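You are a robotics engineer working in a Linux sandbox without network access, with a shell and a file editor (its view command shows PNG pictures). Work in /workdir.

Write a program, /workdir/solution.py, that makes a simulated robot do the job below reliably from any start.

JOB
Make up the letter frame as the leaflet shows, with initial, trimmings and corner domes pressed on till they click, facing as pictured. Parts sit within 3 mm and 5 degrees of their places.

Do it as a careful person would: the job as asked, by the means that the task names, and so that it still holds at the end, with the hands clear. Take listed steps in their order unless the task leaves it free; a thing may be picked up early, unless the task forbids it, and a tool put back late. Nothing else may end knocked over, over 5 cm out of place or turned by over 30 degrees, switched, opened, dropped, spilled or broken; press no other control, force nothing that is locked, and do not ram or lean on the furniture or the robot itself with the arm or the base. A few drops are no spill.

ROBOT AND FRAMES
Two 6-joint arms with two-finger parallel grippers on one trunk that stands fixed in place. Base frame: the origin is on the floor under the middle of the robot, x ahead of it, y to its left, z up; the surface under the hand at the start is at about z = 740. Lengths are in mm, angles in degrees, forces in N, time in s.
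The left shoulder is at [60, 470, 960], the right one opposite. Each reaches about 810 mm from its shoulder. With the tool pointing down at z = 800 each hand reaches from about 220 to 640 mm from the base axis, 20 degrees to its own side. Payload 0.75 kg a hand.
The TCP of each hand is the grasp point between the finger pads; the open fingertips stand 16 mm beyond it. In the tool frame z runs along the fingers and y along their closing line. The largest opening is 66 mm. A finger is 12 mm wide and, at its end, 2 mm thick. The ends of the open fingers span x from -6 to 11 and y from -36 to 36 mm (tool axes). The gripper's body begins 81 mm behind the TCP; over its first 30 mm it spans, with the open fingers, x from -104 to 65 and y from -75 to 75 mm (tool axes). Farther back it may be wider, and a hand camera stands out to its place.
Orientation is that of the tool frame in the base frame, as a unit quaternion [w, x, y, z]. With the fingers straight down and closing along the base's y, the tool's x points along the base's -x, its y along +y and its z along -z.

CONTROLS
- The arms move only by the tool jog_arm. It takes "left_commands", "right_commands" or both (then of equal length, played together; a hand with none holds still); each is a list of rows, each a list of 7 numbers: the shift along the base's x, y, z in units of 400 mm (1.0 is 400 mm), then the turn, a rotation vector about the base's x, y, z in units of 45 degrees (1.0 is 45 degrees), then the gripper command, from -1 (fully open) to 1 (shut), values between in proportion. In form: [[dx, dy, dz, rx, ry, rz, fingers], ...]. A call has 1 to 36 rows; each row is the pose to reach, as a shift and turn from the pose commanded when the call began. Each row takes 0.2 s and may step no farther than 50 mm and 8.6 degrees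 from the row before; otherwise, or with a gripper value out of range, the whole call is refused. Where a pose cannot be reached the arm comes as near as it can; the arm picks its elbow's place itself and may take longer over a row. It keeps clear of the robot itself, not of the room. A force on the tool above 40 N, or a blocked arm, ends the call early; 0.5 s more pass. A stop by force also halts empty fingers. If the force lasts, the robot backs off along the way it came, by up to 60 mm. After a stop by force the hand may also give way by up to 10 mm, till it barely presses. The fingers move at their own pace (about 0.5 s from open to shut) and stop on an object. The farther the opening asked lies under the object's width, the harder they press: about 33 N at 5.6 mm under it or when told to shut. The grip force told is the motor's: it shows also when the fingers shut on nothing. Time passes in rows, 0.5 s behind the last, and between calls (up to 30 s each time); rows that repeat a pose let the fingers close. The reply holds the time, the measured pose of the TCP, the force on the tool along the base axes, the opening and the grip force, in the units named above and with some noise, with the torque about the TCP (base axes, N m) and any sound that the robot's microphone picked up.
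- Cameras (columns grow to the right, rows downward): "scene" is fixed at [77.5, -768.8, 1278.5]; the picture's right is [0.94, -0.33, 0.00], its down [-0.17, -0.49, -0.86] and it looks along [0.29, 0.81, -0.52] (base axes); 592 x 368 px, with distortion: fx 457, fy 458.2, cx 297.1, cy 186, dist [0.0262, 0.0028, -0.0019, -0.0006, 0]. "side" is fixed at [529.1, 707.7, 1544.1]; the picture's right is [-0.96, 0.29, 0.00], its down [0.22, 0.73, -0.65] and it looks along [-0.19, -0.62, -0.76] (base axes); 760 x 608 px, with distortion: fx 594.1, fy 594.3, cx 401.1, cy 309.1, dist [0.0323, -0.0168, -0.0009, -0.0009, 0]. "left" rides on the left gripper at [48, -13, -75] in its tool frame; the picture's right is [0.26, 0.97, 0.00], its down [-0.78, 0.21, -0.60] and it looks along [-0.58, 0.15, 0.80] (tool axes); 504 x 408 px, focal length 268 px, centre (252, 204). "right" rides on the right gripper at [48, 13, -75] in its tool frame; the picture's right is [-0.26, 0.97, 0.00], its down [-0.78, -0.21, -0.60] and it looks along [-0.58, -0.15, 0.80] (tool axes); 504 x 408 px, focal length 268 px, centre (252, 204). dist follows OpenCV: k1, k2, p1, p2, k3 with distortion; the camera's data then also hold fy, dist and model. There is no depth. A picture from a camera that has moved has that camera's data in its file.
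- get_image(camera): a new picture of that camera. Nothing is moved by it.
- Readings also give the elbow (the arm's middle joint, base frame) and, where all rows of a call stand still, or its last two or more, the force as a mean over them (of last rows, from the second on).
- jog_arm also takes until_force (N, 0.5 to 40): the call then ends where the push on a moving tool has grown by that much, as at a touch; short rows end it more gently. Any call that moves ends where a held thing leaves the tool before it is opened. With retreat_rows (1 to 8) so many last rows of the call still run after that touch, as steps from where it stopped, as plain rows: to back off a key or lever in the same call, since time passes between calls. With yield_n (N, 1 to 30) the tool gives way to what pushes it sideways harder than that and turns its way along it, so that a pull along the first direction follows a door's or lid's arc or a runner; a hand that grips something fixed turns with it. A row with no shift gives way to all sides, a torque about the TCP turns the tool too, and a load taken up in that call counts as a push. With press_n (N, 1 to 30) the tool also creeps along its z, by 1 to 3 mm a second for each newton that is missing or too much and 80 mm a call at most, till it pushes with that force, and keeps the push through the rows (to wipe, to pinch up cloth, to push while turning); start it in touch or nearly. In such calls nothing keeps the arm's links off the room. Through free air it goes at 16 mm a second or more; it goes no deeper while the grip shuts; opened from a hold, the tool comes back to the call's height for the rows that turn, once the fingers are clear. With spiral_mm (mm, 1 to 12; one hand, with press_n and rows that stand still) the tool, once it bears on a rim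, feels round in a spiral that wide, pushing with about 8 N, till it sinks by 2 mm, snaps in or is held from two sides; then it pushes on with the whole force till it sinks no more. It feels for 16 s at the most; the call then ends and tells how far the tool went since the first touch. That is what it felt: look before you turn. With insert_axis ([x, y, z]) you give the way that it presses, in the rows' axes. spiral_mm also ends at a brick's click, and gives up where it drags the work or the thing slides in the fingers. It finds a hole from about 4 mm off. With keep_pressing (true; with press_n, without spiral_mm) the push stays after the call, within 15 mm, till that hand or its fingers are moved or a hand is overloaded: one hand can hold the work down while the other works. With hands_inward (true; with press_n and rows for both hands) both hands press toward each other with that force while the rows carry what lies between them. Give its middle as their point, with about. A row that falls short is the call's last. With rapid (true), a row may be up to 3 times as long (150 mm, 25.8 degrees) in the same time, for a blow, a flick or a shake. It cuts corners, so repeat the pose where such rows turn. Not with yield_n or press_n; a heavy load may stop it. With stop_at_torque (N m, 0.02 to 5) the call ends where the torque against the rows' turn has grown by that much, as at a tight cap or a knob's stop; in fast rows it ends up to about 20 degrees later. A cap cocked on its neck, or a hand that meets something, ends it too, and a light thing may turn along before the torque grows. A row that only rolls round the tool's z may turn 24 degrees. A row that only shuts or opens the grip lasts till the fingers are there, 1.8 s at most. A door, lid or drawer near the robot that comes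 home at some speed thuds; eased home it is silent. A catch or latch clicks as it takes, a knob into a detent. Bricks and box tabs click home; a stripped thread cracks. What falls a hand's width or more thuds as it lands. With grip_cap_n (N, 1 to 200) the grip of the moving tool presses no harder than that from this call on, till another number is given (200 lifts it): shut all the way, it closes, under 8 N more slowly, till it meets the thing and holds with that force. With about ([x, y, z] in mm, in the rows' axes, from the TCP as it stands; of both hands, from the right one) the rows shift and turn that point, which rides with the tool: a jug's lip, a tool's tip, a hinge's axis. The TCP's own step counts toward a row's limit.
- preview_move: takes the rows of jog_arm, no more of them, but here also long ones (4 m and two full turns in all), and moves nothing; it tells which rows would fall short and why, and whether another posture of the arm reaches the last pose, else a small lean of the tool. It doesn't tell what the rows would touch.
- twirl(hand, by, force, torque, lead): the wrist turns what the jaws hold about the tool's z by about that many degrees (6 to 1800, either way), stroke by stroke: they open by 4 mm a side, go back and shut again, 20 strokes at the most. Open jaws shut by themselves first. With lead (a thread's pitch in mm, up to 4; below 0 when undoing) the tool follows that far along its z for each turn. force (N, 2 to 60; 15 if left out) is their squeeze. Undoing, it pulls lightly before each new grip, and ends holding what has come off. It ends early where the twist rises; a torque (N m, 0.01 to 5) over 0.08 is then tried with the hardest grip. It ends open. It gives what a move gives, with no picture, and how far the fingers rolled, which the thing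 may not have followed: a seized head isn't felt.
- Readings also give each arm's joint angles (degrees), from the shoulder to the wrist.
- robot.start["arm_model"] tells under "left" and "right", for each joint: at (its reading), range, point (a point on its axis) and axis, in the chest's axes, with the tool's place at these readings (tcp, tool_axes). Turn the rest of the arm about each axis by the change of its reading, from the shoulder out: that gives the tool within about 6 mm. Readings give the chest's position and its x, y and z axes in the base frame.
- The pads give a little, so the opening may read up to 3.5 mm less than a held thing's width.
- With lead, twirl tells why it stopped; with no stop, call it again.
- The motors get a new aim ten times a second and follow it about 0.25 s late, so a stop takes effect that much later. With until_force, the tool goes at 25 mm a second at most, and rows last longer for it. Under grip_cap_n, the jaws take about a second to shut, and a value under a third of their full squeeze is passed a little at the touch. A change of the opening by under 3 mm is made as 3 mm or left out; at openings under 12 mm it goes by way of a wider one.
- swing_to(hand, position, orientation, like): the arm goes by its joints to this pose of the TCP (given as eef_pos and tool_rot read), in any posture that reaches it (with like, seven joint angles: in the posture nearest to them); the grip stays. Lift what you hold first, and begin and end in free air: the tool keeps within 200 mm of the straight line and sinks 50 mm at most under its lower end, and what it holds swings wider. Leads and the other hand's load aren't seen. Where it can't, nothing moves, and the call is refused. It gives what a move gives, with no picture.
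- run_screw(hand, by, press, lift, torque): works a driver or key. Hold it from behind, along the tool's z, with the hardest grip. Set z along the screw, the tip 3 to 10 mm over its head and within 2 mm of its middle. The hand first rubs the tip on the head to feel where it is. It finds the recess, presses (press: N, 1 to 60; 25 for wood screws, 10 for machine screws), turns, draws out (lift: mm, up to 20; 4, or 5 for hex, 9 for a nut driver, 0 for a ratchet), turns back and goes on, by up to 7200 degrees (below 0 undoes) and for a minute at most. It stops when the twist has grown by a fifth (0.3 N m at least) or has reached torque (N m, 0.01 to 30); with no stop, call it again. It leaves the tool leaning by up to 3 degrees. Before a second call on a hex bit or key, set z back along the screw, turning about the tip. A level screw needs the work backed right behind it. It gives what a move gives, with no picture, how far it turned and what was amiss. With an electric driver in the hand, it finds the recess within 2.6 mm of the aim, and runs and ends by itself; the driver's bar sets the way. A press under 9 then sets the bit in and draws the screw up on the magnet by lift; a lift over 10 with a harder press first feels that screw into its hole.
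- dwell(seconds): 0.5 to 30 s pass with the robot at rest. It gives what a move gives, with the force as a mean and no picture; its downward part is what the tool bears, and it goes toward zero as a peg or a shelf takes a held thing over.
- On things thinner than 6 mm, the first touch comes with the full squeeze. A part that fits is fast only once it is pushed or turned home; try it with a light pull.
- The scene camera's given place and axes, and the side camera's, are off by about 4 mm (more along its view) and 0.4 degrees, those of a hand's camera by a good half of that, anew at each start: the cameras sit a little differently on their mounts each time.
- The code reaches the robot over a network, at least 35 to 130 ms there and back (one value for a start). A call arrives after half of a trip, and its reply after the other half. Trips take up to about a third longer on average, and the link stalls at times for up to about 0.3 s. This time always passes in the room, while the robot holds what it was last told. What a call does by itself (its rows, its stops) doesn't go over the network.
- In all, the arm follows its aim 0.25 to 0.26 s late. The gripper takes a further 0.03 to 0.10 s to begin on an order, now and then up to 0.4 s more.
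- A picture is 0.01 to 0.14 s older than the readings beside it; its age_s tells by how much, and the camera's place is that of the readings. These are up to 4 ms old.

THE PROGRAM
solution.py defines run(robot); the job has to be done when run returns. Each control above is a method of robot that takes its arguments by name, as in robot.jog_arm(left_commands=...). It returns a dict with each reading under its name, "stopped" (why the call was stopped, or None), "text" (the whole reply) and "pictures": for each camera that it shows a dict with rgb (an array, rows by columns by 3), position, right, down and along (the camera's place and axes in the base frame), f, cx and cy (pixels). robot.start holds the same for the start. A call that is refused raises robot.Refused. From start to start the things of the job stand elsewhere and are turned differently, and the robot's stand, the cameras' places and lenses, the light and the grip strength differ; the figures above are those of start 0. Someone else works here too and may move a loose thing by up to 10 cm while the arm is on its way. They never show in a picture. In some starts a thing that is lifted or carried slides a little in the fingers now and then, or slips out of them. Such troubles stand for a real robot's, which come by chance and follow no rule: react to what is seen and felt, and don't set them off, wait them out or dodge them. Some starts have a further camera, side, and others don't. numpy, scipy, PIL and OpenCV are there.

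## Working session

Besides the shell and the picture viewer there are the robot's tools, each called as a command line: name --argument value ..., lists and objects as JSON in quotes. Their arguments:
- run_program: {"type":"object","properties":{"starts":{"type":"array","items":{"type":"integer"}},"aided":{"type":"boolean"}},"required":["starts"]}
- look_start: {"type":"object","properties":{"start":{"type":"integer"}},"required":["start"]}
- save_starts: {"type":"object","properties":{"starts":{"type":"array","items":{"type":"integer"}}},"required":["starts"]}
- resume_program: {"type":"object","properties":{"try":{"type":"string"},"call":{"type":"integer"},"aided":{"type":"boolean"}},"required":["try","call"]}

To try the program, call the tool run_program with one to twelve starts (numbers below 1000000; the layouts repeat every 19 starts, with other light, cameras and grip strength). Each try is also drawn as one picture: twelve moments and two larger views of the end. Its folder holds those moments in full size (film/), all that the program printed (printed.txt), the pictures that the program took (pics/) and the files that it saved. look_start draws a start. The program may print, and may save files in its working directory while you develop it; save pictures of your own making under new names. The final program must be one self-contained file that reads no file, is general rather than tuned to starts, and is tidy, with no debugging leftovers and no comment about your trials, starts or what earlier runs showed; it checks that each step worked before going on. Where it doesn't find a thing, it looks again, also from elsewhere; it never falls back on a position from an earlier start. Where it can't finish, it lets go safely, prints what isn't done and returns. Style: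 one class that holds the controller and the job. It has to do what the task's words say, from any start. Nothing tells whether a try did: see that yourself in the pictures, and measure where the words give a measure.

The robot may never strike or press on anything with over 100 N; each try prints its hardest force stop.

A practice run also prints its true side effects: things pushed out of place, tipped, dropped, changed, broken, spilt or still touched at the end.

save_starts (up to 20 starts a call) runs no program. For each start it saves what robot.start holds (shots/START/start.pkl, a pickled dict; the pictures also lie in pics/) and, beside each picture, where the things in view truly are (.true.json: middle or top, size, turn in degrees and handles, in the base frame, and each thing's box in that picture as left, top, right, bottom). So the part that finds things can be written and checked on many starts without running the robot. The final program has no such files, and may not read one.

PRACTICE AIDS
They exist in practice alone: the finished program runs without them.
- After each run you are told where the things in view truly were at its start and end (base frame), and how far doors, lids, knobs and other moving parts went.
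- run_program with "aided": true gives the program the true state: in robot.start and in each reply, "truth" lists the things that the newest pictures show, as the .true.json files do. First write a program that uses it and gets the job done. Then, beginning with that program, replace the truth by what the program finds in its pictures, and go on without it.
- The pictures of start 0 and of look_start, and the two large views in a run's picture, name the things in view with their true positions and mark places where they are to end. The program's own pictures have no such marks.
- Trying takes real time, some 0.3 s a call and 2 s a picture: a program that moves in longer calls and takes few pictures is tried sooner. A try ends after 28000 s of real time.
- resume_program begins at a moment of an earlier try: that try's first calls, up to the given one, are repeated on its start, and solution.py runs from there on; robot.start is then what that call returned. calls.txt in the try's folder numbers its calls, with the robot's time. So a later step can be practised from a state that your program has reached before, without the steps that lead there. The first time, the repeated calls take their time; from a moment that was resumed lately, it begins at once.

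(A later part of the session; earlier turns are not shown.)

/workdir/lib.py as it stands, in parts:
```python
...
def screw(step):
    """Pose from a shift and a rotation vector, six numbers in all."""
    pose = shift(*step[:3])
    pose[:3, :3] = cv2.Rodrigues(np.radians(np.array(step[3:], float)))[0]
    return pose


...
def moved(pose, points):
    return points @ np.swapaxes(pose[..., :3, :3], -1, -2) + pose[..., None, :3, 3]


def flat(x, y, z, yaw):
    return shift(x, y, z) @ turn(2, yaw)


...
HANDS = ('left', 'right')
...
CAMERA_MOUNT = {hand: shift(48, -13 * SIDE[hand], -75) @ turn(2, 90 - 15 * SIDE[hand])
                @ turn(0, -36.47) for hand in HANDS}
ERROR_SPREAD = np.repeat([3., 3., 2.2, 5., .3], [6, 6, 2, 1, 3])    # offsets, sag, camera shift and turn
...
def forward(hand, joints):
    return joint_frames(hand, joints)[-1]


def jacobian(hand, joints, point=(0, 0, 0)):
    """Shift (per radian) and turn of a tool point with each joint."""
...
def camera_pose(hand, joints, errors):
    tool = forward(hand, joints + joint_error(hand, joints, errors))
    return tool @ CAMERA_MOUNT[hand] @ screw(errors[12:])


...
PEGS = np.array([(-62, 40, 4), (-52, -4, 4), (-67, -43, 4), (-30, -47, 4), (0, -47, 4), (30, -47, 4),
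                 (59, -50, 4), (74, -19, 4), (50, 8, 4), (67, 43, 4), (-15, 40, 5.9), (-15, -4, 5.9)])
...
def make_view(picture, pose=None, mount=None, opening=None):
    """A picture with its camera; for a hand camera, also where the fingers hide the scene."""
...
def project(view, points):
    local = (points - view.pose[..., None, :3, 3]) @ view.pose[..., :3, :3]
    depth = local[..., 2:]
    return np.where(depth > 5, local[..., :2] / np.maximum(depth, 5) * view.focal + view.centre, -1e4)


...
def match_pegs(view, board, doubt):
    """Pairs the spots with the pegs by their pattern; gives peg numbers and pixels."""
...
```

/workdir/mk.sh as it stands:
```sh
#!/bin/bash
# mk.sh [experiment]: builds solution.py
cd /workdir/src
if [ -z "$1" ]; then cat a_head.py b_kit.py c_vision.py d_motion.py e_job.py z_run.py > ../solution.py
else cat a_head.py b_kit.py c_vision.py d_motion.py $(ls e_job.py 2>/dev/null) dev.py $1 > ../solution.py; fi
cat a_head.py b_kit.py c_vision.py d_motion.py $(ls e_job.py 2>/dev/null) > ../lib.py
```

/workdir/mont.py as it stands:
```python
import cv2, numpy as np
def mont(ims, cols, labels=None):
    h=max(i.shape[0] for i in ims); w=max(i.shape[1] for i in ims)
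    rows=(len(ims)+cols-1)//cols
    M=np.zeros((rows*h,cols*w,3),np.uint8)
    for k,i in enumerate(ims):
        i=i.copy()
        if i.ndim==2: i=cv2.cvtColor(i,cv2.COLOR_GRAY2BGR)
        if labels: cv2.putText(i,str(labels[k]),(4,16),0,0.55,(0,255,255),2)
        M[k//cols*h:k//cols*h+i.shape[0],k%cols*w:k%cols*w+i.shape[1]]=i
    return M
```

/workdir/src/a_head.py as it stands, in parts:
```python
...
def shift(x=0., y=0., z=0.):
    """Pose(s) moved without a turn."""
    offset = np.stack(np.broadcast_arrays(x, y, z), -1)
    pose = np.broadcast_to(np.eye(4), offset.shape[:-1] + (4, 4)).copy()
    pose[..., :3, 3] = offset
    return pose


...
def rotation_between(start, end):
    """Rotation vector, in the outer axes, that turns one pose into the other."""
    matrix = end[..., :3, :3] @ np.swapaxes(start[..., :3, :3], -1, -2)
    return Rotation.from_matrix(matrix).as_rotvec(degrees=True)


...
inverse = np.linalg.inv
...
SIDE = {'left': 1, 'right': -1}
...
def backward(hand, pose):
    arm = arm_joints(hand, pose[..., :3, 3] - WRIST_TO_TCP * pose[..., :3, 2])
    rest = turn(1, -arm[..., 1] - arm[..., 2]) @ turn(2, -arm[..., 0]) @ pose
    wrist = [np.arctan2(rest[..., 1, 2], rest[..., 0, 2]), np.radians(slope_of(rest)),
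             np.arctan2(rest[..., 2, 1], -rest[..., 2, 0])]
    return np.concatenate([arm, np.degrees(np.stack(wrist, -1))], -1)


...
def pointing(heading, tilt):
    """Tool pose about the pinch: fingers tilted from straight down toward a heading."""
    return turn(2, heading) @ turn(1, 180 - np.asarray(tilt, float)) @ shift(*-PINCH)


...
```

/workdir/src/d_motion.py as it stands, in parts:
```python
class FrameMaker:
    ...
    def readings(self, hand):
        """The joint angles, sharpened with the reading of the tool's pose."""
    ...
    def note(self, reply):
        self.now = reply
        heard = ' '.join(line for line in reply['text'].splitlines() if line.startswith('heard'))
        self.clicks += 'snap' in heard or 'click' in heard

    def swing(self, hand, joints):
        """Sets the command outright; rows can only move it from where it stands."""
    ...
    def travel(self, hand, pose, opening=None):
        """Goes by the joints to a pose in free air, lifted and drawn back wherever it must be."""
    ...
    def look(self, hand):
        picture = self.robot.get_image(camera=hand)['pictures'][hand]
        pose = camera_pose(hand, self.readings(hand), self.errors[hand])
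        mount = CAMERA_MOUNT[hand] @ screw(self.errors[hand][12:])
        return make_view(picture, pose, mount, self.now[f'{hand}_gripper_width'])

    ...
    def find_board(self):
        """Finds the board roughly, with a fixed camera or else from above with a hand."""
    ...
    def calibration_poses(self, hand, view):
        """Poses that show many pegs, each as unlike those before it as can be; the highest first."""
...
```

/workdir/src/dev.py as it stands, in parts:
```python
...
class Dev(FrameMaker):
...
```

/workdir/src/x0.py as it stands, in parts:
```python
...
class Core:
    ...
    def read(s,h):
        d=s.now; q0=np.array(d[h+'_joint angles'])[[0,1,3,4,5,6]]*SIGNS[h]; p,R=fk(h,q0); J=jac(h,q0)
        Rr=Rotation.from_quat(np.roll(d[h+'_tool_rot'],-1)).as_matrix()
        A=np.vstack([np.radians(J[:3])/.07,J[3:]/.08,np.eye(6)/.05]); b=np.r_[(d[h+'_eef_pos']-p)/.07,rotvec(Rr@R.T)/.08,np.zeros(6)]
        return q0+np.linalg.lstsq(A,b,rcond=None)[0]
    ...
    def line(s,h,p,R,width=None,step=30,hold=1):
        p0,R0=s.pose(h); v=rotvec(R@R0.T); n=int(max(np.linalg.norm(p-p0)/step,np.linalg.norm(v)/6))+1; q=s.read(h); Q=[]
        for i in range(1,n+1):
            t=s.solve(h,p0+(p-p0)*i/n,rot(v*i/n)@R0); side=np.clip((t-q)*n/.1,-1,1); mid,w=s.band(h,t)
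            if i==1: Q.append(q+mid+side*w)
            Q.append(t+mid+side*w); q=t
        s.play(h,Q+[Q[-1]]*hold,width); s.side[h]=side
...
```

run_program --starts '[107,106,100,116]' --aided true

```text
start 107: the program ran to its end; ended at 753 s after 213 calls; force stops 0; side effects: none; picture: runs/014_start107/film.png
truly, at the start (base frame, mm): long moulding middle [450.0, 324.0, 746.0], turned 180.0 degrees; short moulding middle [473.0, 138.0, 746.0], turned 3.0 degrees; long moulding middle [330.0, 274.0, 746.0], turned -6.0 degrees; short moulding middle [356.0, 367.0, 746.0], turned 176.0 degrees; mount card middle [267.0, 70.0, 752.0], turned 16.0 degrees; dotted initial middle [294.0, -78.0, 746.0], turned 25.0 degrees; corner dome middle [298.0, -231.0, 751.0], turned -92.0 degrees; corner dome middle [291.0, -405.0, 751.0], turned -92.0 degrees; corner dome middle [356.0, -291.0, 751.0], turned -92.0 degrees; corner dome middle [414.0, -352.0, 751.0], turned -92.0 degrees; large rose middle [416.0, -294.0, 755.0], turned -92.0 degrees; large rose middle [294.0, -347.0, 755.0], turned -22.0 degrees; small rose middle [358.0, -234.0, 753.0], turned -62.0 degrees; small rose middle [471.0, -412.0, 753.0], turned 48.0 degrees; medium rose middle [351.0, -407.0, 754.0], turned -82.0 degrees; leaf sprig middle [486.0, -245.0, 753.0], turned -42.0 degrees
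truly, at the end (base frame, mm): long moulding middle [450.0, 324.0, 746.0], turned 180.0 degrees; short moulding middle [473.0, 138.0, 746.0], turned 3.0 degrees; long moulding middle [330.0, 274.0, 746.0], turned -6.0 degrees; short moulding middle [356.0, 367.0, 746.0], turned 176.0 degrees; mount card middle [267.0, 70.0, 752.0], turned 16.0 degrees; dotted initial middle [294.0, -78.0, 746.0], turned 25.0 degrees; corner dome middle [298.0, -231.0, 751.0], turned -92.0 degrees; corner dome middle [291.0, -405.0, 751.0], turned -92.0 degrees; corner dome middle [356.0, -291.0, 751.0], turned -92.0 degrees; corner dome middle [414.0, -352.0, 751.0], turned -92.0 degrees; large rose middle [416.0, -294.0, 755.0], turned -92.0 degrees; large rose middle [294.0, -347.0, 755.0], turned -22.0 degrees; small rose middle [358.0, -234.0, 753.0], turned -62.0 degrees; small rose middle [471.0, -412.0, 753.0], turned 48.0 degrees; medium rose middle [351.0, -407.0, 754.0], turned -82.0 degrees; leaf sprig middle [486.0, -245.0, 753.0], turned -42.0 degrees
left [12, 8, 10, 6, 5, 9, 8, 8, 10, 6] rms [0.18 0.23 0.16 0.24 0.46 0.24 0.2  0.36 0.22 0.19] 
  [ 0.26 -0.09  0.28 -0.54 -0.74  2.78 -0.    0.13  0.24  0.15 -0.43 -0.   -2.17 -0.74  1.62 -0.06 -0.02  0.04]
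right [7, 5, 11, 9, 7, 6, 10, 9, 7, 9] rms [0.35 0.19 0.34 0.2  0.19 0.38 0.33 0.22 0.25 0.2 ] 
  [-0.26 -0.15  0.34  0.75 -0.74  1.76  0.   -0.66  1.4   0.93 -0.05 -0.    1.81  2.14  1.66  0.03  0.01  0.  ]
board [440.31 -29.79 748.2 ] -89.91 calls 72 cpu 10
4 [ 339.75 -319.75  751.  ] -92.0

start 106: the program ran to its end; ended at 601 s after 193 calls; force stops 0; side effects: none; picture: runs/014_start106/film.png
truly, at the start (base frame, mm): long moulding middle [591.0, 177.0, 746.0], turned -6.0 degrees; short moulding middle [477.0, 236.0, 746.0], turned -1.0 degrees; long moulding middle [551.0, 315.0, 746.0], turned -5.0 degrees; short moulding middle [576.0, 395.0, 746.0], turned -5.0 degrees; mount card middle [430.0, 58.0, 752.0], turned 6.0 degrees; dotted initial middle [420.0, -83.0, 746.0], turned -45.0 degrees; corner dome middle [479.0, -221.0, 751.0], turned -87.0 degrees; corner dome middle [487.0, -395.0, 751.0], turned -87.0 degrees; corner dome middle [542.0, -276.0, 751.0], turned -87.0 degrees; corner dome middle [604.0, -332.0, 751.0], turned -87.0 degrees; large rose middle [602.0, -274.0, 755.0], turned -87.0 degrees; large rose middle [484.0, -337.0, 755.0], turned -17.0 degrees; small rose middle [539.0, -218.0, 753.0], turned -57.0 degrees; small rose middle [667.0, -387.0, 753.0], turned 53.0 degrees; medium rose middle [547.0, -392.0, 754.0], turned -77.0 degrees; leaf sprig middle [667.0, -219.0, 753.0], turned -37.0 degrees
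truly, at the end (base frame, mm): long moulding middle [620.0, 184.0, 746.0], turned -5.0 degrees; short moulding middle [477.0, 236.0, 746.0], turned -1.0 degrees; long moulding middle [551.0, 315.0, 746.0], turned -5.0 degrees; short moulding middle [576.0, 395.0, 746.0], turned -5.0 degrees; mount card middle [430.0, 58.0, 752.0], turned 6.0 degrees; dotted initial middle [420.0, -83.0, 746.0], turned -45.0 degrees; corner dome middle [479.0, -221.0, 751.0], turned -87.0 degrees; corner dome middle [487.0, -395.0, 751.0], turned -87.0 degrees; corner dome middle [542.0, -276.0, 751.0], turned -87.0 degrees; corner dome middle [604.0, -332.0, 751.0], turned -87.0 degrees; large rose middle [602.0, -274.0, 755.0], turned -87.0 degrees; large rose middle [484.0, -337.0, 755.0], turned -17.0 degrees; small rose middle [539.0, -218.0, 753.0], turned -57.0 degrees; small rose middle [667.0, -387.0, 753.0], turned 53.0 degrees; medium rose middle [547.0, -392.0, 754.0], turned -77.0 degrees; leaf sprig middle [667.0, -219.0, 753.0], turned -37.0 degrees
left [8, 6, 8, 5, 8, 5, 11, 7, 7, 8] rms [0.3  0.43 0.25 0.51 0.39 0.36 0.28 0.71 0.34 0.25] 
  [-1.63  0.77 -1.    3.46 -0.74  1.1  -0.   -0.05 -0.01  0.31  0.77  0.   -0.08  0.41  2.51 -0.11 -0.25 -0.14]
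right [9, 7, 6, 7, 10, 9, 6, 8, 5, 6] rms [0.29 0.51 0.33 0.33 0.36 0.2  0.29 0.28 0.4  0.22] 
  [ 0.27 -0.27  0.93 -1.75 -0.77  5.24  0.   -0.37  1.22  1.11 -0.13  0.   -1.43  2.03  1.24 -0.3  -0.2  -0.07]
board [589.38  16.65 748.48] -90.4 calls 63 cpu 10
4 [ 528. -306.  751.] -87.0

start 100: the program ran to its end; ended at 707 s after 209 calls; force stops 0; side effects: none; picture: runs/014_start100/film.png
truly, at the start (base frame, mm): long moulding middle [564.0, 100.0, 746.0], turned 0.0 degrees; short moulding middle [456.0, 152.0, 746.0], turned -4.0 degrees; long moulding middle [492.0, 214.0, 746.0], turned -4.0 degrees; short moulding middle [670.0, 285.0, 746.0], turned 165.0 degrees; mount card middle [360.0, 10.0, 752.0], turned -17.0 degrees; dotted initial middle [334.0, -106.0, 746.0], turned 108.0 degrees; corner dome middle [397.0, -355.0, 751.0], turned -71.0 degrees; corner dome middle [454.0, -520.0, 751.0], turned -71.0 degrees; corner dome middle [473.0, -391.0, 751.0], turned -71.0 degrees; corner dome middle [548.0, -426.0, 751.0], turned -71.0 degrees; large rose middle [530.0, -371.0, 755.0], turned -71.0 degrees; large rose middle [435.0, -465.0, 755.0], turned -1.0 degrees; small rose middle [454.0, -336.0, 753.0], turned -41.0 degrees; small rose middle [624.0, -462.0, 753.0], turned 69.0 degrees; medium rose middle [510.0, -501.0, 754.0], turned -61.0 degrees; leaf sprig middle [577.0, -300.0, 753.0], turned -21.0 degrees
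truly, at the end (base frame, mm): long moulding middle [564.0, 100.0, 746.0], turned 0.0 degrees; short moulding middle [456.0, 152.0, 746.0], turned -4.0 degrees; long moulding middle [492.0, 214.0, 746.0], turned -4.0 degrees; short moulding middle [670.0, 285.0, 746.0], turned 165.0 degrees; mount card middle [360.0, 10.0, 752.0], turned -17.0 degrees; dotted initial middle [334.0, -106.0, 746.0], turned 108.0 degrees; corner dome middle [397.0, -355.0, 751.0], turned -71.0 degrees; corner dome middle [454.0, -520.0, 751.0], turned -71.0 degrees; corner dome middle [473.0, -391.0, 751.0], turned -71.0 degrees; corner dome middle [548.0, -426.0, 751.0], turned -71.0 degrees; large rose middle [530.0, -371.0, 755.0], turned -71.0 degrees; large rose middle [435.0, -465.0, 755.0], turned -1.0 degrees; small rose middle [454.0, -336.0, 753.0], turned -41.0 degrees; small rose middle [624.0, -462.0, 753.0], turned 69.0 degrees; medium rose middle [510.0, -501.0, 754.0], turned -61.0 degrees; leaf sprig middle [577.0, -300.0, 753.0], turned -21.0 degrees
left [8, 5, 6, 8, 8, 8, 5, 10, 7, 8] rms [0.18 0.18 0.4  0.18 0.27 0.31 0.2  0.32 0.23 0.28] 
  [ 0.31  0.26 -0.29  1.14  1.33 -3.38 -0.    0.13  0.06  0.28 -0.62  0.   -0.8   1.52  0.98  0.12  0.12  0.07]
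right [8, 6, 9, 6, 8, 9, 6, 9, 12, 7] rms [0.37 0.15 0.4  0.24 0.36 0.29 0.22 0.33 0.35 0.74] 
  [ 0.68  0.24 -0.03 -0.41 -2.39  5.43  0.    0.05 -0.15  2.16  2.09  0.    2.7   1.3  -3.23 -0.21 -0.18 -0.12]
board [540.98 -73.64 747.97] -89.37 calls 68 cpu 10
4 [ 468. -423.  751.] -71.0

start 116: the program ran to its end; ended at 779 s after 229 calls; force stops 0; side effects: none; picture: runs/014_start116/film.png
truly, at the start (base frame, mm): long moulding middle [493.0, 406.0, 746.0], turned 8.0 degrees; short moulding middle [312.0, 166.0, 746.0], turned -90.0 degrees; long moulding middle [457.0, 470.0, 746.0], turned 179.0 degrees; short moulding middle [539.0, 278.0, 746.0], turned 140.0 degrees; mount card middle [377.0, 102.0, 752.0], turned -8.0 degrees; dotted initial middle [351.0, -5.0, 746.0], turned -67.0 degrees; corner dome middle [394.0, -172.0, 751.0], turned -95.0 degrees; corner dome middle [378.0, -345.0, 751.0], turned -95.0 degrees; corner dome middle [449.0, -235.0, 751.0], turned -95.0 degrees; corner dome middle [503.0, -299.0, 751.0], turned -95.0 degrees; large rose middle [508.0, -241.0, 755.0], turned -95.0 degrees; large rose middle [383.0, -287.0, 755.0], turned -25.0 degrees; small rose middle [454.0, -178.0, 753.0], turned -65.0 degrees; small rose middle [557.0, -362.0, 753.0], turned 45.0 degrees; medium rose middle [437.0, -351.0, 754.0], turned -85.0 degrees; leaf sprig middle [580.0, -196.0, 753.0], turned -45.0 degrees
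truly, at the end (base frame, mm): long moulding middle [493.0, 406.0, 746.0], turned 8.0 degrees; short moulding middle [312.0, 166.0, 746.0], turned -90.0 degrees; long moulding middle [457.0, 470.0, 746.0], turned 179.0 degrees; short moulding middle [539.0, 278.0, 746.0], turned 140.0 degrees; mount card middle [377.0, 102.0, 752.0], turned -8.0 degrees; dotted initial middle [351.0, -5.0, 746.0], turned -67.0 degrees; corner dome middle [394.0, -172.0, 751.0], turned -95.0 degrees; corner dome middle [378.0, -345.0, 751.0], turned -95.0 degrees; corner dome middle [449.0, -235.0, 751.0], turned -95.0 degrees; corner dome middle [503.0, -299.0, 751.0], turned -95.0 degrees; large rose middle [508.0, -241.0, 755.0], turned -95.0 degrees; large rose middle [383.0, -287.0, 755.0], turned -25.0 degrees; small rose middle [454.0, -178.0, 753.0], turned -65.0 degrees; small rose middle [557.0, -362.0, 753.0], turned 45.0 degrees; medium rose middle [437.0, -351.0, 754.0], turned -85.0 degrees; leaf sprig middle [580.0, -196.0, 753.0], turned -45.0 degrees
calibration view dropped 78 9
calibration view dropped 80 8
left [9, 6, 7, 7, 10, 5, 8, 6, 9, 8] rms [0.26 0.22 0.25 0.23 0.38 0.87 0.19 0.44 0.26 0.21] 
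  [ 0.16 -0.04 -0.07 -1.54  0.92  0.84  0.    0.29 -0.45 -0.48  0.42  0.    1.04 -2.01  2.86 -0.01 -0.1  -0.08]
right [10, 8, 7, 7, 12, 8, 6, 8, 5, 10] rms [0.72 0.35 1.34 0.66 0.24 0.59 0.37 0.31 0.3  0.29] 
  [-0.99  1.26 -1.56  0.69  4.06 -3.83  0.    1.04 -2.92  1.01  4.51  0.    2.41  2.01 -2.7  -0.16 -0.04 -0.1 ]
board [532.46  66.44 748.21] -90.61 calls 90 cpu 12
4 [ 431.   -262.75  751.  ] -95.0
```

```bash
cd /workdir; cat > dv.py <<'E'
from lib import *
import pickle,sys,glob,time,os
from mont import mont
np.set_printoptions(precision=2,suppress=True,linewidth=220)
def load(r):
    D=pickle.load(open(f'runs/{r}/log.pkl','rb')); D['run']=r; return D
def picture(D,l):
    return dict(rgb=cv2.imread(f"runs/{D['run']}/pics/{l['n']:03d}_{l['hand']}.png")[...,::-1],f=267.5,cx=252.,cy=204.)
def view(D,l,err=None):
    e=D['errors'][l['hand']] if err is None else err
    v=make_view(picture(D,l),camera_pose(l['hand'],l['q'],e),CAMERA_MOUNT[l['hand']]@screw(e[-6:]),l['w']); return v
DATA=['013_start104','014_start107','014_start106','014_start100','014_start116']
E
cat > t15.py <<'E'
from dv import *
def sights(D):
    S=[]; prev={}
    for l in D['log']:
        if l['tag']!='cal': continue
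        v=view(D,l); n,p=match_pegs(v,D['board'],15)
        if len(set(n))>=4 and l['q'][1]>-20: S.append(Record(hand=l['hand'],joints=l['q'],numbers=n,pixels=p,focal=267.5,centre=v.centre,n=l['n'],dq=l['q']-prev.get(l['hand'],l['q'])))
        prev[l['hand']]=l['q']
    return S
def moments(h,q,c):
    return jacobian(h,q,c)[...,2,:]
def fit(D,S,mode,verbose=True,c=(0,0,0),w=15):
    x0=np.r_[D['errors']['left'],D['errors']['right'],D['board'][:3,3],-90,np.zeros(12)]
    Q={h:np.array([s.joints for s in S if s.hand==h]) for h in HANDS}; DQ={h:np.array([s.dq for s in S if s.hand==h]) for h in HANDS}
    G={h:moments(h,Q[h],c) for h in HANDS}
    def res(x,split=False):
        r=[]
        for i,h in enumerate(HANDS):
            e=x[18*i:18*i+18]; y=x[40+6*i:46+6*i]*.5
            ex={'':0,'b':np.tanh(G[h]/w),'d':np.sign(DQ[h]),'bd':np.tanh(G[h]/w)*[0,1,1,1,1,1]+np.sign(DQ[h])*[1,0,0,0,0,0]}[mode]
            TT=forward(h,Q[h]+e[:6]+e[6:12]*G[h]/1000+y*ex)@CAMERA_MOUNT[h]@screw(e[12:])
            for T,s in zip(TT,[s for s in S if s.hand==h]):
                r.append((project(Record(pose=T,**vars(s)),moved(flat(*x[36:40]),PEGS)[s.numbers])-s.pixels).ravel())
        if split: return r
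        return np.r_[np.concatenate(r)/.3,x[:36]/np.tile(ERROR_SPREAD,2),(x[38]-748)/.5,x[40:]]
    r=least_squares(res,x0,loss='soft_l1'); x=r.x
    print(mode,c,w,'cost',round(r.cost,1),'rms',round(np.sqrt(np.mean(r.fun[:-49]**2))*.3,3),'board',x[36:40],x[40:]*.5)
    if verbose: print('     ',np.array([np.sqrt(np.mean(a**2)) for a in res(x,True)]))
    return x
if __name__=='__main__':
  for r in DATA:
    D=load(r); S=sights(D); print(r,len(S))
    fit(D,S,'',r[-3:]=='116'); fit(D,S,'b',r[-3:]=='116'); fit(D,S,'d',r[-3:]=='116'); fit(D,S,'',0,(-15,0,-110));fit(D,S,'b',0,(-15,0,-110),5)
E
python t15.py
```

```text
[ WARN:0@0.354] global loadsave.cpp:275 findDecoder imread_('runs/013_start104/pics/007_left.png'): can't open/read file: check file path/integrity
Traceback (most recent call last):
  File "/workdir/t15.py", line 32, in <module>
    D=load(r); S=sights(D); print(r,len(S))
                 ~~~~~~^^^
  File "/workdir/t15.py", line 6, in sights
    v=view(D,l); n,p=match_pegs(v,D['board'],15)
  File "/workdir/dv.py", line 11, in view
    v=make_view(picture(D,l),camera_pose(l['hand'],l['q'],e),CAMERA_MOUNT[l['hand']]@screw(e[-6:]),l['w']); return v
                ~~~~~~~^^^^^
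  File "/workdir/dv.py", line 8, in picture
    return dict(rgb=cv2.imread(f"runs/{D['run']}/pics/{l['n']:03d}_{l['hand']}.png")[...,::-1],f=267.5,cx=252.,cy=204.)
                    ~~~~~~~~~~~~~~~~~~~~~~~~~~~~~~~~~~~~~~~~~~~~~~~~~~~~~~~~~~~~~~~~^^^^^^^^^^
TypeError: 'NoneType' object is not subscriptable
```

```bash
cd /workdir; ls runs/013_start104/pics/*.png | xargs -n1 basename | head -14 | tr '\n' ' '; ls runs/013_start104/pics/*.png | wc -l; head -10 runs/013_start104/calls.txt; python -c "
from dv import *
D=load(DATA[0]); print(len(D['log']),[l['n'] for l in D['log']][:10])"
```

```text
000_left.png 000_right.png 000_scene.png 000_side.png 003_scene.png 004_side.png 005_left.png 008_left.png 012_left.png 015_left.png 021_left.png 025_left.png 029_left.png 032_left.png 83
1 1.8 s swing_to
2 3.3 s swing_to
3 3.3 s get_image
4 3.4 s get_image
5 3.5 s get_image
6 8.9 s jog_arm
7 9.0 s get_image
8 17.2 s jog_arm
9 21.8 s jog_arm
10 21.8 s get_image
77 [5, 7, 10, 12, 16, 19, 22, 24, 28, 32]xargs: basename: terminated by signal 13
```

```bash
cd /workdir; python - <<'E'
s=open('dv.py').read()
s=s.replace("D['run']=r; return D","""D['run']=r
    F=sorted([f for f in glob.glob(f'runs/{r}/pics/*.png') if f.endswith(('left.png','right.png')) and '/000_' not in f],key=lambda f:int(os.path.basename(f).split('_')[0]))
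    if len(F)!=len(D['log']): print('pictures',len(F),'log',len(D['log']))
    for f,l in zip(F,D['log']): l['file']=f
    return D""").replace("""cv2.imread(f"runs/{D['run']}/pics/{l['n']:03d}_{l['hand']}.png")""","cv2.imread(l['file'])")
open('dv.py','w').write(s)
E
python t15.py
```

```text
013_start104 21
 (0, 0, 0) 15 cost 120.8 rms 0.313 board [487.71  68.28 747.65 -90.38] [0. 0. 0. 0. 0. 0. 0. 0. 0. 0. 0. 0.]
b (0, 0, 0) 15 cost 110.0 rms 0.292 board [487.49  68.42 747.01 -90.34] [-0.    0.   -0.02 -0.01  0.4   0.   -0.   -0.02  0.03 -0.03 -0.01  0.  ]
d (0, 0, 0) 15 cost 97.6 rms 0.272 board [487.86  67.34 747.05 -90.43] [-0.03  0.02 -0.04 -0.03 -0.07  0.03 -0.01 -0.03 -0.02 -0.05  0.01 -0.07]
 (-15, 0, -110) 15 cost 127.0 rms 0.322 board [487.04  67.54 748.06 -90.45] [0. 0. 0. 0. 0. 0. 0. 0. 0. 0. 0. 0.]
b (-15, 0, -110) 5 cost 121.8 rms 0.312 board [487.02  67.65 747.93 -90.43] [ 0.    0.   -0.    0.02  0.06  0.54  0.   -0.02  0.03 -0.04 -0.02  0.22]
014_start107 21
 (0, 0, 0) 15 cost 89.8 rms 0.261 board [440.32 -29.76 748.24 -89.91] [0. 0. 0. 0. 0. 0. 0. 0. 0. 0. 0. 0.]
b (0, 0, 0) 15 cost 87.1 rms 0.259 board [440.39 -29.86 748.18 -89.91] [-0.    0.   -0.01 -0.03  0.06  0.   -0.    0.   -0.01  0.09  0.01  0.  ]
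d (0, 0, 0) 15 cost 67.4 rms 0.221 board [440.3  -30.04 747.79 -89.91] [-0.    0.04  0.03  0.   -0.02  0.02  0.02  0.11  0.12  0.01  0.08  0.02]
 (-15, 0, -110) 15 cost 84.9 rms 0.253 board [440.57 -29.63 748.16 -89.91] [0. 0. 0. 0. 0. 0. 0. 0. 0. 0. 0. 0.]
b (-15, 0, -110) 5 cost 81.1 rms 0.245 board [440.51 -29.71 748.28 -89.91] [-0.    0.01 -0.02  0.01 -0.   -0.43 -0.    0.01 -0.01  0.03 -0.01 -0.51]
014_start106 21
 (0, 0, 0) 15 cost 135.8 rms 0.359 board [589.38  16.65 748.49 -90.41] [0. 0. 0. 0. 0. 0. 0. 0. 0. 0. 0. 0.]
b (0, 0, 0) 15 cost 128.0 rms 0.348 board [589.53  16.58 748.3  -90.39] [-0.   -0.02  0.03  0.06 -0.02 -0.    0.    0.02 -0.03  0.03 -0.08  0.  ]
d (0, 0, 0) 15 cost 113.5 rms 0.318 board [588.57  17.05 748.22 -90.32] [ 0.05  0.02 -0.    0.04 -0.03  0.15  0.02  0.01 -0.02 -0.01 -0.05  0.02]
 (-15, 0, -110) 15 cost 129.3 rms 0.343 board [589.44  16.56 748.73 -90.42] [0. 0. 0. 0. 0. 0. 0. 0. 0. 0. 0. 0.]
b (-15, 0, -110) 5 cost 126.1 rms 0.338 board [589.4   16.52 748.56 -90.4 ] [ 0.   -0.02  0.04  0.03  0.01  0.15 -0.    0.03 -0.04 -0.01 -0.03 -0.08]
014_start100 20
 (0, 0, 0) 15 cost 116.0 rms 0.328 board [540.99 -73.65 747.98 -89.37] [0. 0. 0. 0. 0. 0. 0. 0. 0. 0. 0. 0.]
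b (0, 0, 0) 15 cost 113.0 rms 0.322 board [540.92 -73.53 747.98 -89.38] [-0.   -0.    0.   -0.05  0.05 -0.   -0.   -0.01 -0.   -0.01  0.03  0.  ]
d (0, 0, 0) 15 cost 83.7 rms 0.26 board [541.41 -73.62 748.   -89.28] [ 0.02 -0.01 -0.    0.02 -0.02  0.08  0.01 -0.05 -0.07 -0.05 -0.05  0.08]
 (-15, 0, -110) 15 cost 111.6 rms 0.32 board [541.11 -73.71 747.99 -89.36] [0. 0. 0. 0. 0. 0. 0. 0. 0. 0. 0. 0.]
b (-15, 0, -110) 5 cost 105.5 rms 0.308 board [540.98 -73.4  748.1  -89.34] [-0.   -0.    0.    0.04  0.03 -0.07 -0.   -0.01  0.01  0.03  0.03 -0.62]
014_start116 26
 (0, 0, 0) 15 cost 586.1 rms 1.443 board [531.88  65.44 748.64 -90.63] [0. 0. 0. 0. 0. 0. 0. 0. 0. 0. 0. 0.]
      [0.24 0.19 0.25 0.28 0.33 0.79 0.18 0.45 0.31 0.29 0.21 7.68 0.35 1.15 0.57 1.41 1.71 0.24 0.71 0.28 0.25 1.15 1.38 0.31 0.6  0.46]
b (0, 0, 0) 15 cost 574.1 rms 1.415 board [531.71  65.27 748.43 -90.65] [ 0.    0.    0.    0.04 -0.03  0.   -0.   -0.02  0.   -0.16 -0.04  0.  ]
      [0.24 0.19 0.26 0.3  0.36 0.73 0.17 0.44 0.3  0.27 0.21 7.5  0.32 1.1  0.6  1.52 1.78 0.24 0.86 0.25 0.24 0.96 1.36 0.29 0.42 0.46]
d (0, 0, 0) 15 cost 539.0 rms 1.245 board [532.57  66.94 748.11 -90.57] [-0.01 -0.    0.01  0.02  0.02  0.06  0.05 -0.02  0.03  0.1  -0.07  0.11]
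      [0.26 0.2  0.25 0.21 0.32 0.93 0.25 0.46 0.3  0.25 0.25 6.15 0.33 0.6  0.28 0.77 2.47 0.38 1.04 0.25 0.28 1.49 0.58 0.45 1.07 0.54]
 (-15, 0, -110) 15 cost 577.9 rms 1.368 board [531.94  65.66 748.39 -90.6 ] [0. 0. 0. 0. 0. 0. 0. 0. 0. 0. 0. 0.]
b (-15, 0, -110) 5 cost 557.5 rms 1.143 board [531.96  65.66 748.53 -90.58] [ 0.    0.01 -0.01  0.03  0.01 -0.29 -0.   -0.04  0.03 -0.25  0.05  0.02]
```

```bash
cd /workdir; cat > t16.py <<'E'
from t15 import *
import json
D=load(DATA[4]); ims=[]; lab=[]
for l in D['log']:
    if l['tag']!='cal': continue
    j=json.load(open(l['file'][:-3]+'json')); v=view(D,l); n,p=match_pegs(v,D['board'],15)
    T=forward(l['hand'],l['q'])@CAMERA_MOUNT[l['hand']]; Tp=shift(*j['position']); Tp[:3,:3]=np.array([j['right'],j['down'],j['along']]).T
    d=inverse(T)@Tp
    if len(n)<4: continue
    m=project(v,moved(D['board'],PEGS)[n])-p
    print(l['n'],l['hand'],l['q'].round(0),d[:3,3],rotation_between(np.eye(4),d),'mean',m.mean(0),'sd',m.std(0))
    if np.sqrt((m**2).mean())>.75:
        im=picture(D,l)['rgb'][...,::-1].copy()
        for a,b in zip(p,m): cv2.line(im,np.int32(a),np.int32(a+b*15),(0,0,255))
        ims.append(im); lab.append(l['n'])
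cv2.imwrite('v/a.png',mont(ims[:6],3,lab))
E
python t16.py
```

```text
7 left [-54.  51.  44.  -0.  83. -74.] [ 0.71  0.41 -0.18] [-0.18 -0.12  0.2 ] mean [-0.08 -0.13] sd [0.17 0.28]
12 left [-17.  62.  32. -32. 105. 120.] [-0.58  0.53 -0.06] [-0.22 -0.14  0.05] mean [ 0.06 -0.05] sd [0.12 0.28]
16 left [-50.  14. 125.  74.  19. -97.] [ 0.43  0.74 -0.2 ] [-0.17 -0.17  0.15] mean [ 0.03 -0.04] sd [0.23 0.27]
19 left [-43.  36.  74.   2.  69.  57.] [-0.04  0.28 -0.35] [-0.19 -0.12  0.13] mean [-0.03  0.11] sd [0.14 0.26]
23 left [ -64.   34.   87.   47.   61. -109.] [0.82 0.69 0.09] [-0.16 -0.18  0.17] mean [0.12 0.26] sd [0.16 0.42]
26 left [-14.  39.  77. -42.  66. 104.] [ 0.06  0.44 -0.67] [-0.14 -0.16  0.11] mean [ 0.89 -0.57] sd [0.15 0.61]
29 left [-54.  35.  88.  28.  20. -37.] [ 0.72  0.35 -0.43] [-0.18 -0.14  0.1 ] mean [-0.13 -0.03] sd [0.12 0.2 ]
31 left [-32.  61.  36. -14.  68.  51.] [ 0.44  0.34 -0.84] [-0.17 -0.12  0.11] mean [-0.21 -0.1 ] sd [0.35 0.45]
33 left [-36.  57.  47.   2.  76. 163.] [-0.39  0.87  0.11] [-0.26 -0.16  0.15] mean [-1.06 -0.45] sd [0.23 0.46]
35 left [-34.  42.  86. -45.  23.  64.] [ 0.33  0.38 -0.35] [-0.17 -0.12  0.09] mean [-0.06  0.01] sd [0.14 0.34]
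37 left [-42.  41.  76.   1.  62. -22.] [ 0.79  0.5  -0.54] [-0.18 -0.1   0.14] mean [0.04 0.01] sd [0.25 0.17]
45 right [  40.   62.   23.    0.   93. -139.] [ 0.01 -0.43  2.78] [-0.49  0.33  0.12] mean [13.16  4.17] sd [1.77 1.32]
48 right [ 55.  27. 103. -54.  27.  79.] [-0.09 -0.01 -0.48] [-0.17  0.04 -0.11] mean [0.82 0.05] sd [0.43 0.2 ]
51 right [ 41.  59.  48.  34.  45. -57.] [0.59 0.01 0.22] [-0.2   0.06 -0.07] mean [-0.62  0.07] sd [0.55 0.59]
54 right [ 70.  51.  59. -42.  71. 105.] [-0.75  0.25 -0.49] [-0.12 -0.02 -0.09] mean [-0.35  0.33] sd [0.19 0.15]
56 right [61. 42. 76.  0. 19.  3.] [0.39 0.12 0.03] [-0.23  0.06 -0.09] mean [ 0.3  -1.81] sd [0.31 0.34]
58 right [  30.   47.   61.   41.   71. -100.] [0.7  0.62 0.66] [-0.23  0.05 -0.08] mean [-0.83  0.04] sd [0.21 0.36]
62 right [ 61.  60.  44. -34.  44.  61.] [ 0.26 -0.08 -0.33] [-0.18  0.01 -0.05] mean [0.09 0.01] sd [0.14 0.3 ]
64 right [ 47.  63.  31.  -1.  81. -50.] [0.57 0.28 0.5 ] [-0.21  0.1  -0.04] mean [ 0.74 -0.02] sd [0.12 0.43]
67 right [ 57.  46.  77. -46.  29.  73.] [ 0.38 -0.15 -0.31] [-0.19  0.01 -0.06] mean [ 0.33 -0.21] sd [0.49 0.19]
70 right [ 49.  42.  75.  36.  31. -53.] [0.6  0.35 0.25] [-0.24  0.06 -0.07] mean [ 0.37 -0.01] sd [0.11 0.21]
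78 right [ 51.  55.  59. -15.  24.  24.] [ 0.16 -0.14 -0.17] [-0.18  0.03 -0.06] mean [ 1.37 -1.24] sd [0.89 0.48]
80 right [ 38.  62.  32.  39.  77. -85.] [0.37 0.05 0.47] [-0.2   0.04 -0.05] mean [ 0.16 -3.86] sd [0.69 0.43]
83 right [ 67.  34.  90. -50.  46. 100.] [-0.11 -0.08 -0.82] [-0.17  0.05 -0.14] mean [-0.13  0.07] sd [0.36 0.25]
87 right [ 63.  45.  58. -16.  57.  51.] [ 0.3  -0.31 -0.45] [-0.17  0.06 -0.1 ] mean [-0.52  0.29] sd [0.08 0.24]
89 right [ 48.  50.  57.   4.  49. -11.] [0.63 0.14 0.13] [-0.2   0.05 -0.03] mean [0.06 0.16] sd [0.29 0.24]
```

View /workdir/v/a.png

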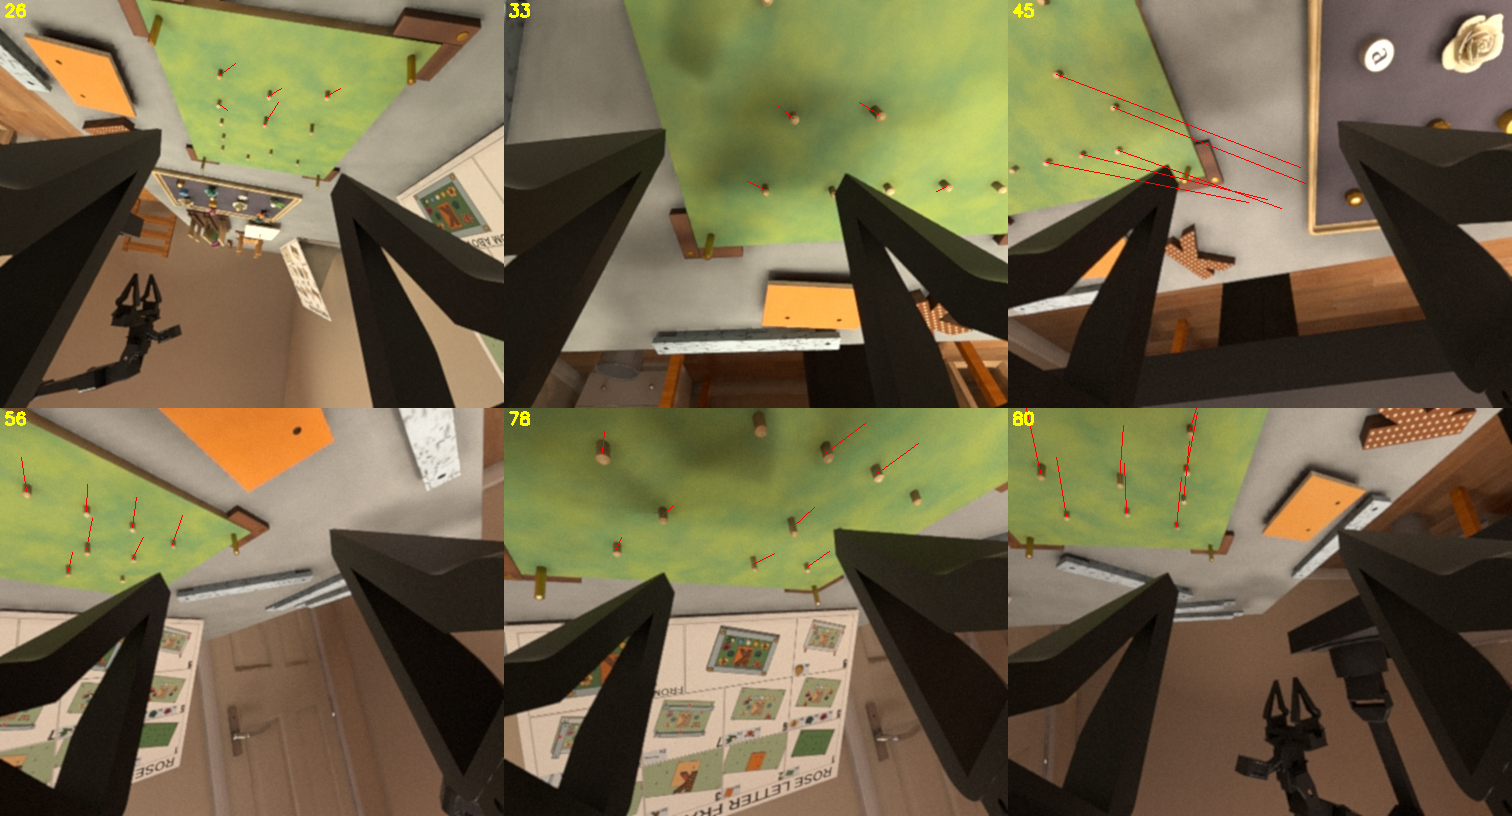

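```bash
cd /workdir; sed -n '40,58p;70,82p' runs/014_start116/calls.txt | tr '\n' ';'; echo; for r in 013_start104 014_start107 014_start106 014_start100 014_start116; do grep -c swing runs/$r/calls.txt; done; cat > src/e11.py <<'E'
def run(robot):
    b=Dev(robot)
    for hand in HANDS: b.swing(hand, backward(hand, shift(290, 400 * SIDE[hand], 940) @ pointing(-10 * SIDE[hand], 0)))
    b.find_board(); h='right'; sw=b.swing; b.swing=lambda *a:print('   would swing')
    for k,pose in zip(range(7),b.calibration_poses(h,b.look(h))):
        b.travel(h,pose); Q=[b.readings(h)]
        for i in range(3): b.note(b.robot.dwell(seconds=.5)); Q.append(b.readings(h))
        print(k,b.aim[h].round(),'lag',b.aim[h]-Q[-1],*np.diff(Q,axis=0))
E
./mk.sh e11.py
```

```text
40 135.5 s jog_arm;41 135.7 s get_image;42 142.7 s jog_arm;43 142.9 s get_image;44 148.5 s jog_arm;45 148.7 s get_image;46 156.5 s jog_arm;47 163.2 s jog_arm;48 163.3 s get_image;49 171.2 s jog_arm;50 173.2 s jog_arm;51 173.3 s get_image;52 181.7 s jog_arm;53 185.1 s jog_arm;54 185.2 s get_image;55 192.9 s jog_arm;56 193.0 s get_image;57 200.7 s jog_arm;58 200.8 s get_image;70 241.7 s get_image;71 247.6 s jog_arm;72 247.7 s get_image;73 250.8 s jog_arm;74 250.9 s get_image;75 258.0 s jog_arm;76 258.1 s get_image;77 263.2 s jog_arm;78 263.3 s get_image;79 271.5 s jog_arm;80 271.7 s get_image;81 280.1 s jog_arm;82 284.8 s jog_arm;
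6
6
10
4
4
```

run_program --starts '[116]' --aided true

```text
start 116: the program ran to its end; ended at 88 s after 36 calls; force stops 0; side effects: none; picture: runs/015_start116/film.png
truly, at the start (base frame, mm): long moulding middle [493.0, 406.0, 746.0], turned 8.0 degrees; short moulding middle [312.0, 166.0, 746.0], turned -90.0 degrees; long moulding middle [457.0, 470.0, 746.0], turned 179.0 degrees; short moulding middle [539.0, 278.0, 746.0], turned 140.0 degrees; mount card middle [377.0, 102.0, 752.0], turned -8.0 degrees; dotted initial middle [351.0, -5.0, 746.0], turned -67.0 degrees; corner dome middle [394.0, -172.0, 751.0], turned -95.0 degrees; corner dome middle [378.0, -345.0, 751.0], turned -95.0 degrees; corner dome middle [449.0, -235.0, 751.0], turned -95.0 degrees; corner dome middle [503.0, -299.0, 751.0], turned -95.0 degrees; large rose middle [508.0, -241.0, 755.0], turned -95.0 degrees; large rose middle [383.0, -287.0, 755.0], turned -25.0 degrees; small rose middle [454.0, -178.0, 753.0], turned -65.0 degrees; small rose middle [557.0, -362.0, 753.0], turned 45.0 degrees; medium rose middle [437.0, -351.0, 754.0], turned -85.0 degrees; leaf sprig middle [580.0, -196.0, 753.0], turned -45.0 degrees
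truly, at the end (base frame, mm): long moulding middle [493.0, 406.0, 746.0], turned 8.0 degrees; short moulding middle [312.0, 166.0, 746.0], turned -90.0 degrees; long moulding middle [457.0, 470.0, 746.0], turned 179.0 degrees; short moulding middle [539.0, 278.0, 746.0], turned 140.0 degrees; mount card middle [377.0, 102.0, 752.0], turned -8.0 degrees; dotted initial middle [351.0, -5.0, 746.0], turned -67.0 degrees; corner dome middle [394.0, -172.0, 751.0], turned -95.0 degrees; corner dome middle [378.0, -345.0, 751.0], turned -95.0 degrees; corner dome middle [449.0, -235.0, 751.0], turned -95.0 degrees; corner dome middle [503.0, -299.0, 751.0], turned -95.0 degrees; large rose middle [508.0, -241.0, 755.0], turned -95.0 degrees; large rose middle [383.0, -287.0, 755.0], turned -25.0 degrees; small rose middle [454.0, -178.0, 753.0], turned -65.0 degrees; small rose middle [557.0, -362.0, 753.0], turned 45.0 degrees; medium rose middle [437.0, -351.0, 754.0], turned -85.0 degrees; leaf sprig middle [580.0, -196.0, 753.0], turned -45.0 degrees
0 [55. 53. 40. -0. 85. 15.] lag [ 0.08 -0.53 -0.4  -0.04 -0.02  0.01] [ 0.01  0.04 -0.07  0.    0.01  0.  ] [ 0.01  0.02 -0.03 -0.01 -0.    0.  ] [ 0.01  0.03 -0.06  0.    0.03  0.  ]
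1 [ 36.  27.  98.  54.  34. -85.] lag [-0.1  -2.46 -0.1   0.46 -0.23 -0.13] [-0.01 -0.04  0.04  0.   -0.01 -0.01] [-0.01 -0.04  0.03 -0.01 -0.01 -0.01] [-0.02 -0.01  0.01  0.01  0.03  0.  ]
2 [ 53.  25. 102. -54.  26.  77.] lag [ 0.14 -2.48 -0.01 -0.54 -0.24  0.68] [ 0.01 -0.04  0.03 -0.01 -0.01  0.  ] [-0.01 -0.04  0.04 -0.02 -0.06 -0.  ] [ 0.01 -0.05  0.06  0.    0.03  0.  ]
3 [ 25.  61.  33.  40.  75. -82.] lag [-0.09 -0.34 -1.27  0.29  0.61  0.35] [-0.01  0.02  0.01 -0.   -0.01  0.02] [-0.02 -0.01  0.09 -0.01 -0.01 -0.02] [-0.01  0.02  0.01  0.01  0.   -0.01]
4 [59. 40. 75.  2. 23. -3.] lag [ 0.25 -2.9   0.19 -0.71 -0.72  0.94] [ 0.01 -0.04  0.06  0.   -0.06  0.  ] [ 0.01 -0.05  0.04  0.   -0.02  0.  ] [ 0.01 -0.04  0.03  0.    0.01  0.  ]
5 [ 68.  49.  57. -42.  75. 100.] lag [ 0.02 -0.3  -0.8  -0.22  0.17  0.16] [ 0.01  0.   -0.02 -0.   -0.02 -0.  ] [ 0.01  0.04 -0.07  0.01  0.05 -0.  ] [ 0.03  0.04 -0.05 -0.07  0.03  0.01]
6 [ 44.  52.  60.  38.  38. -61.] lag [-0.02 -0.55 -0.3   0.39 -0.47 -0.05] [-0.01  0.03 -0.05 -0.01  0.01 -0.01] [-0.   -0.    0.01 -0.   -0.07 -0.  ] [-0.    0.02 -0.03  0.   -0.02  0.  ]
```

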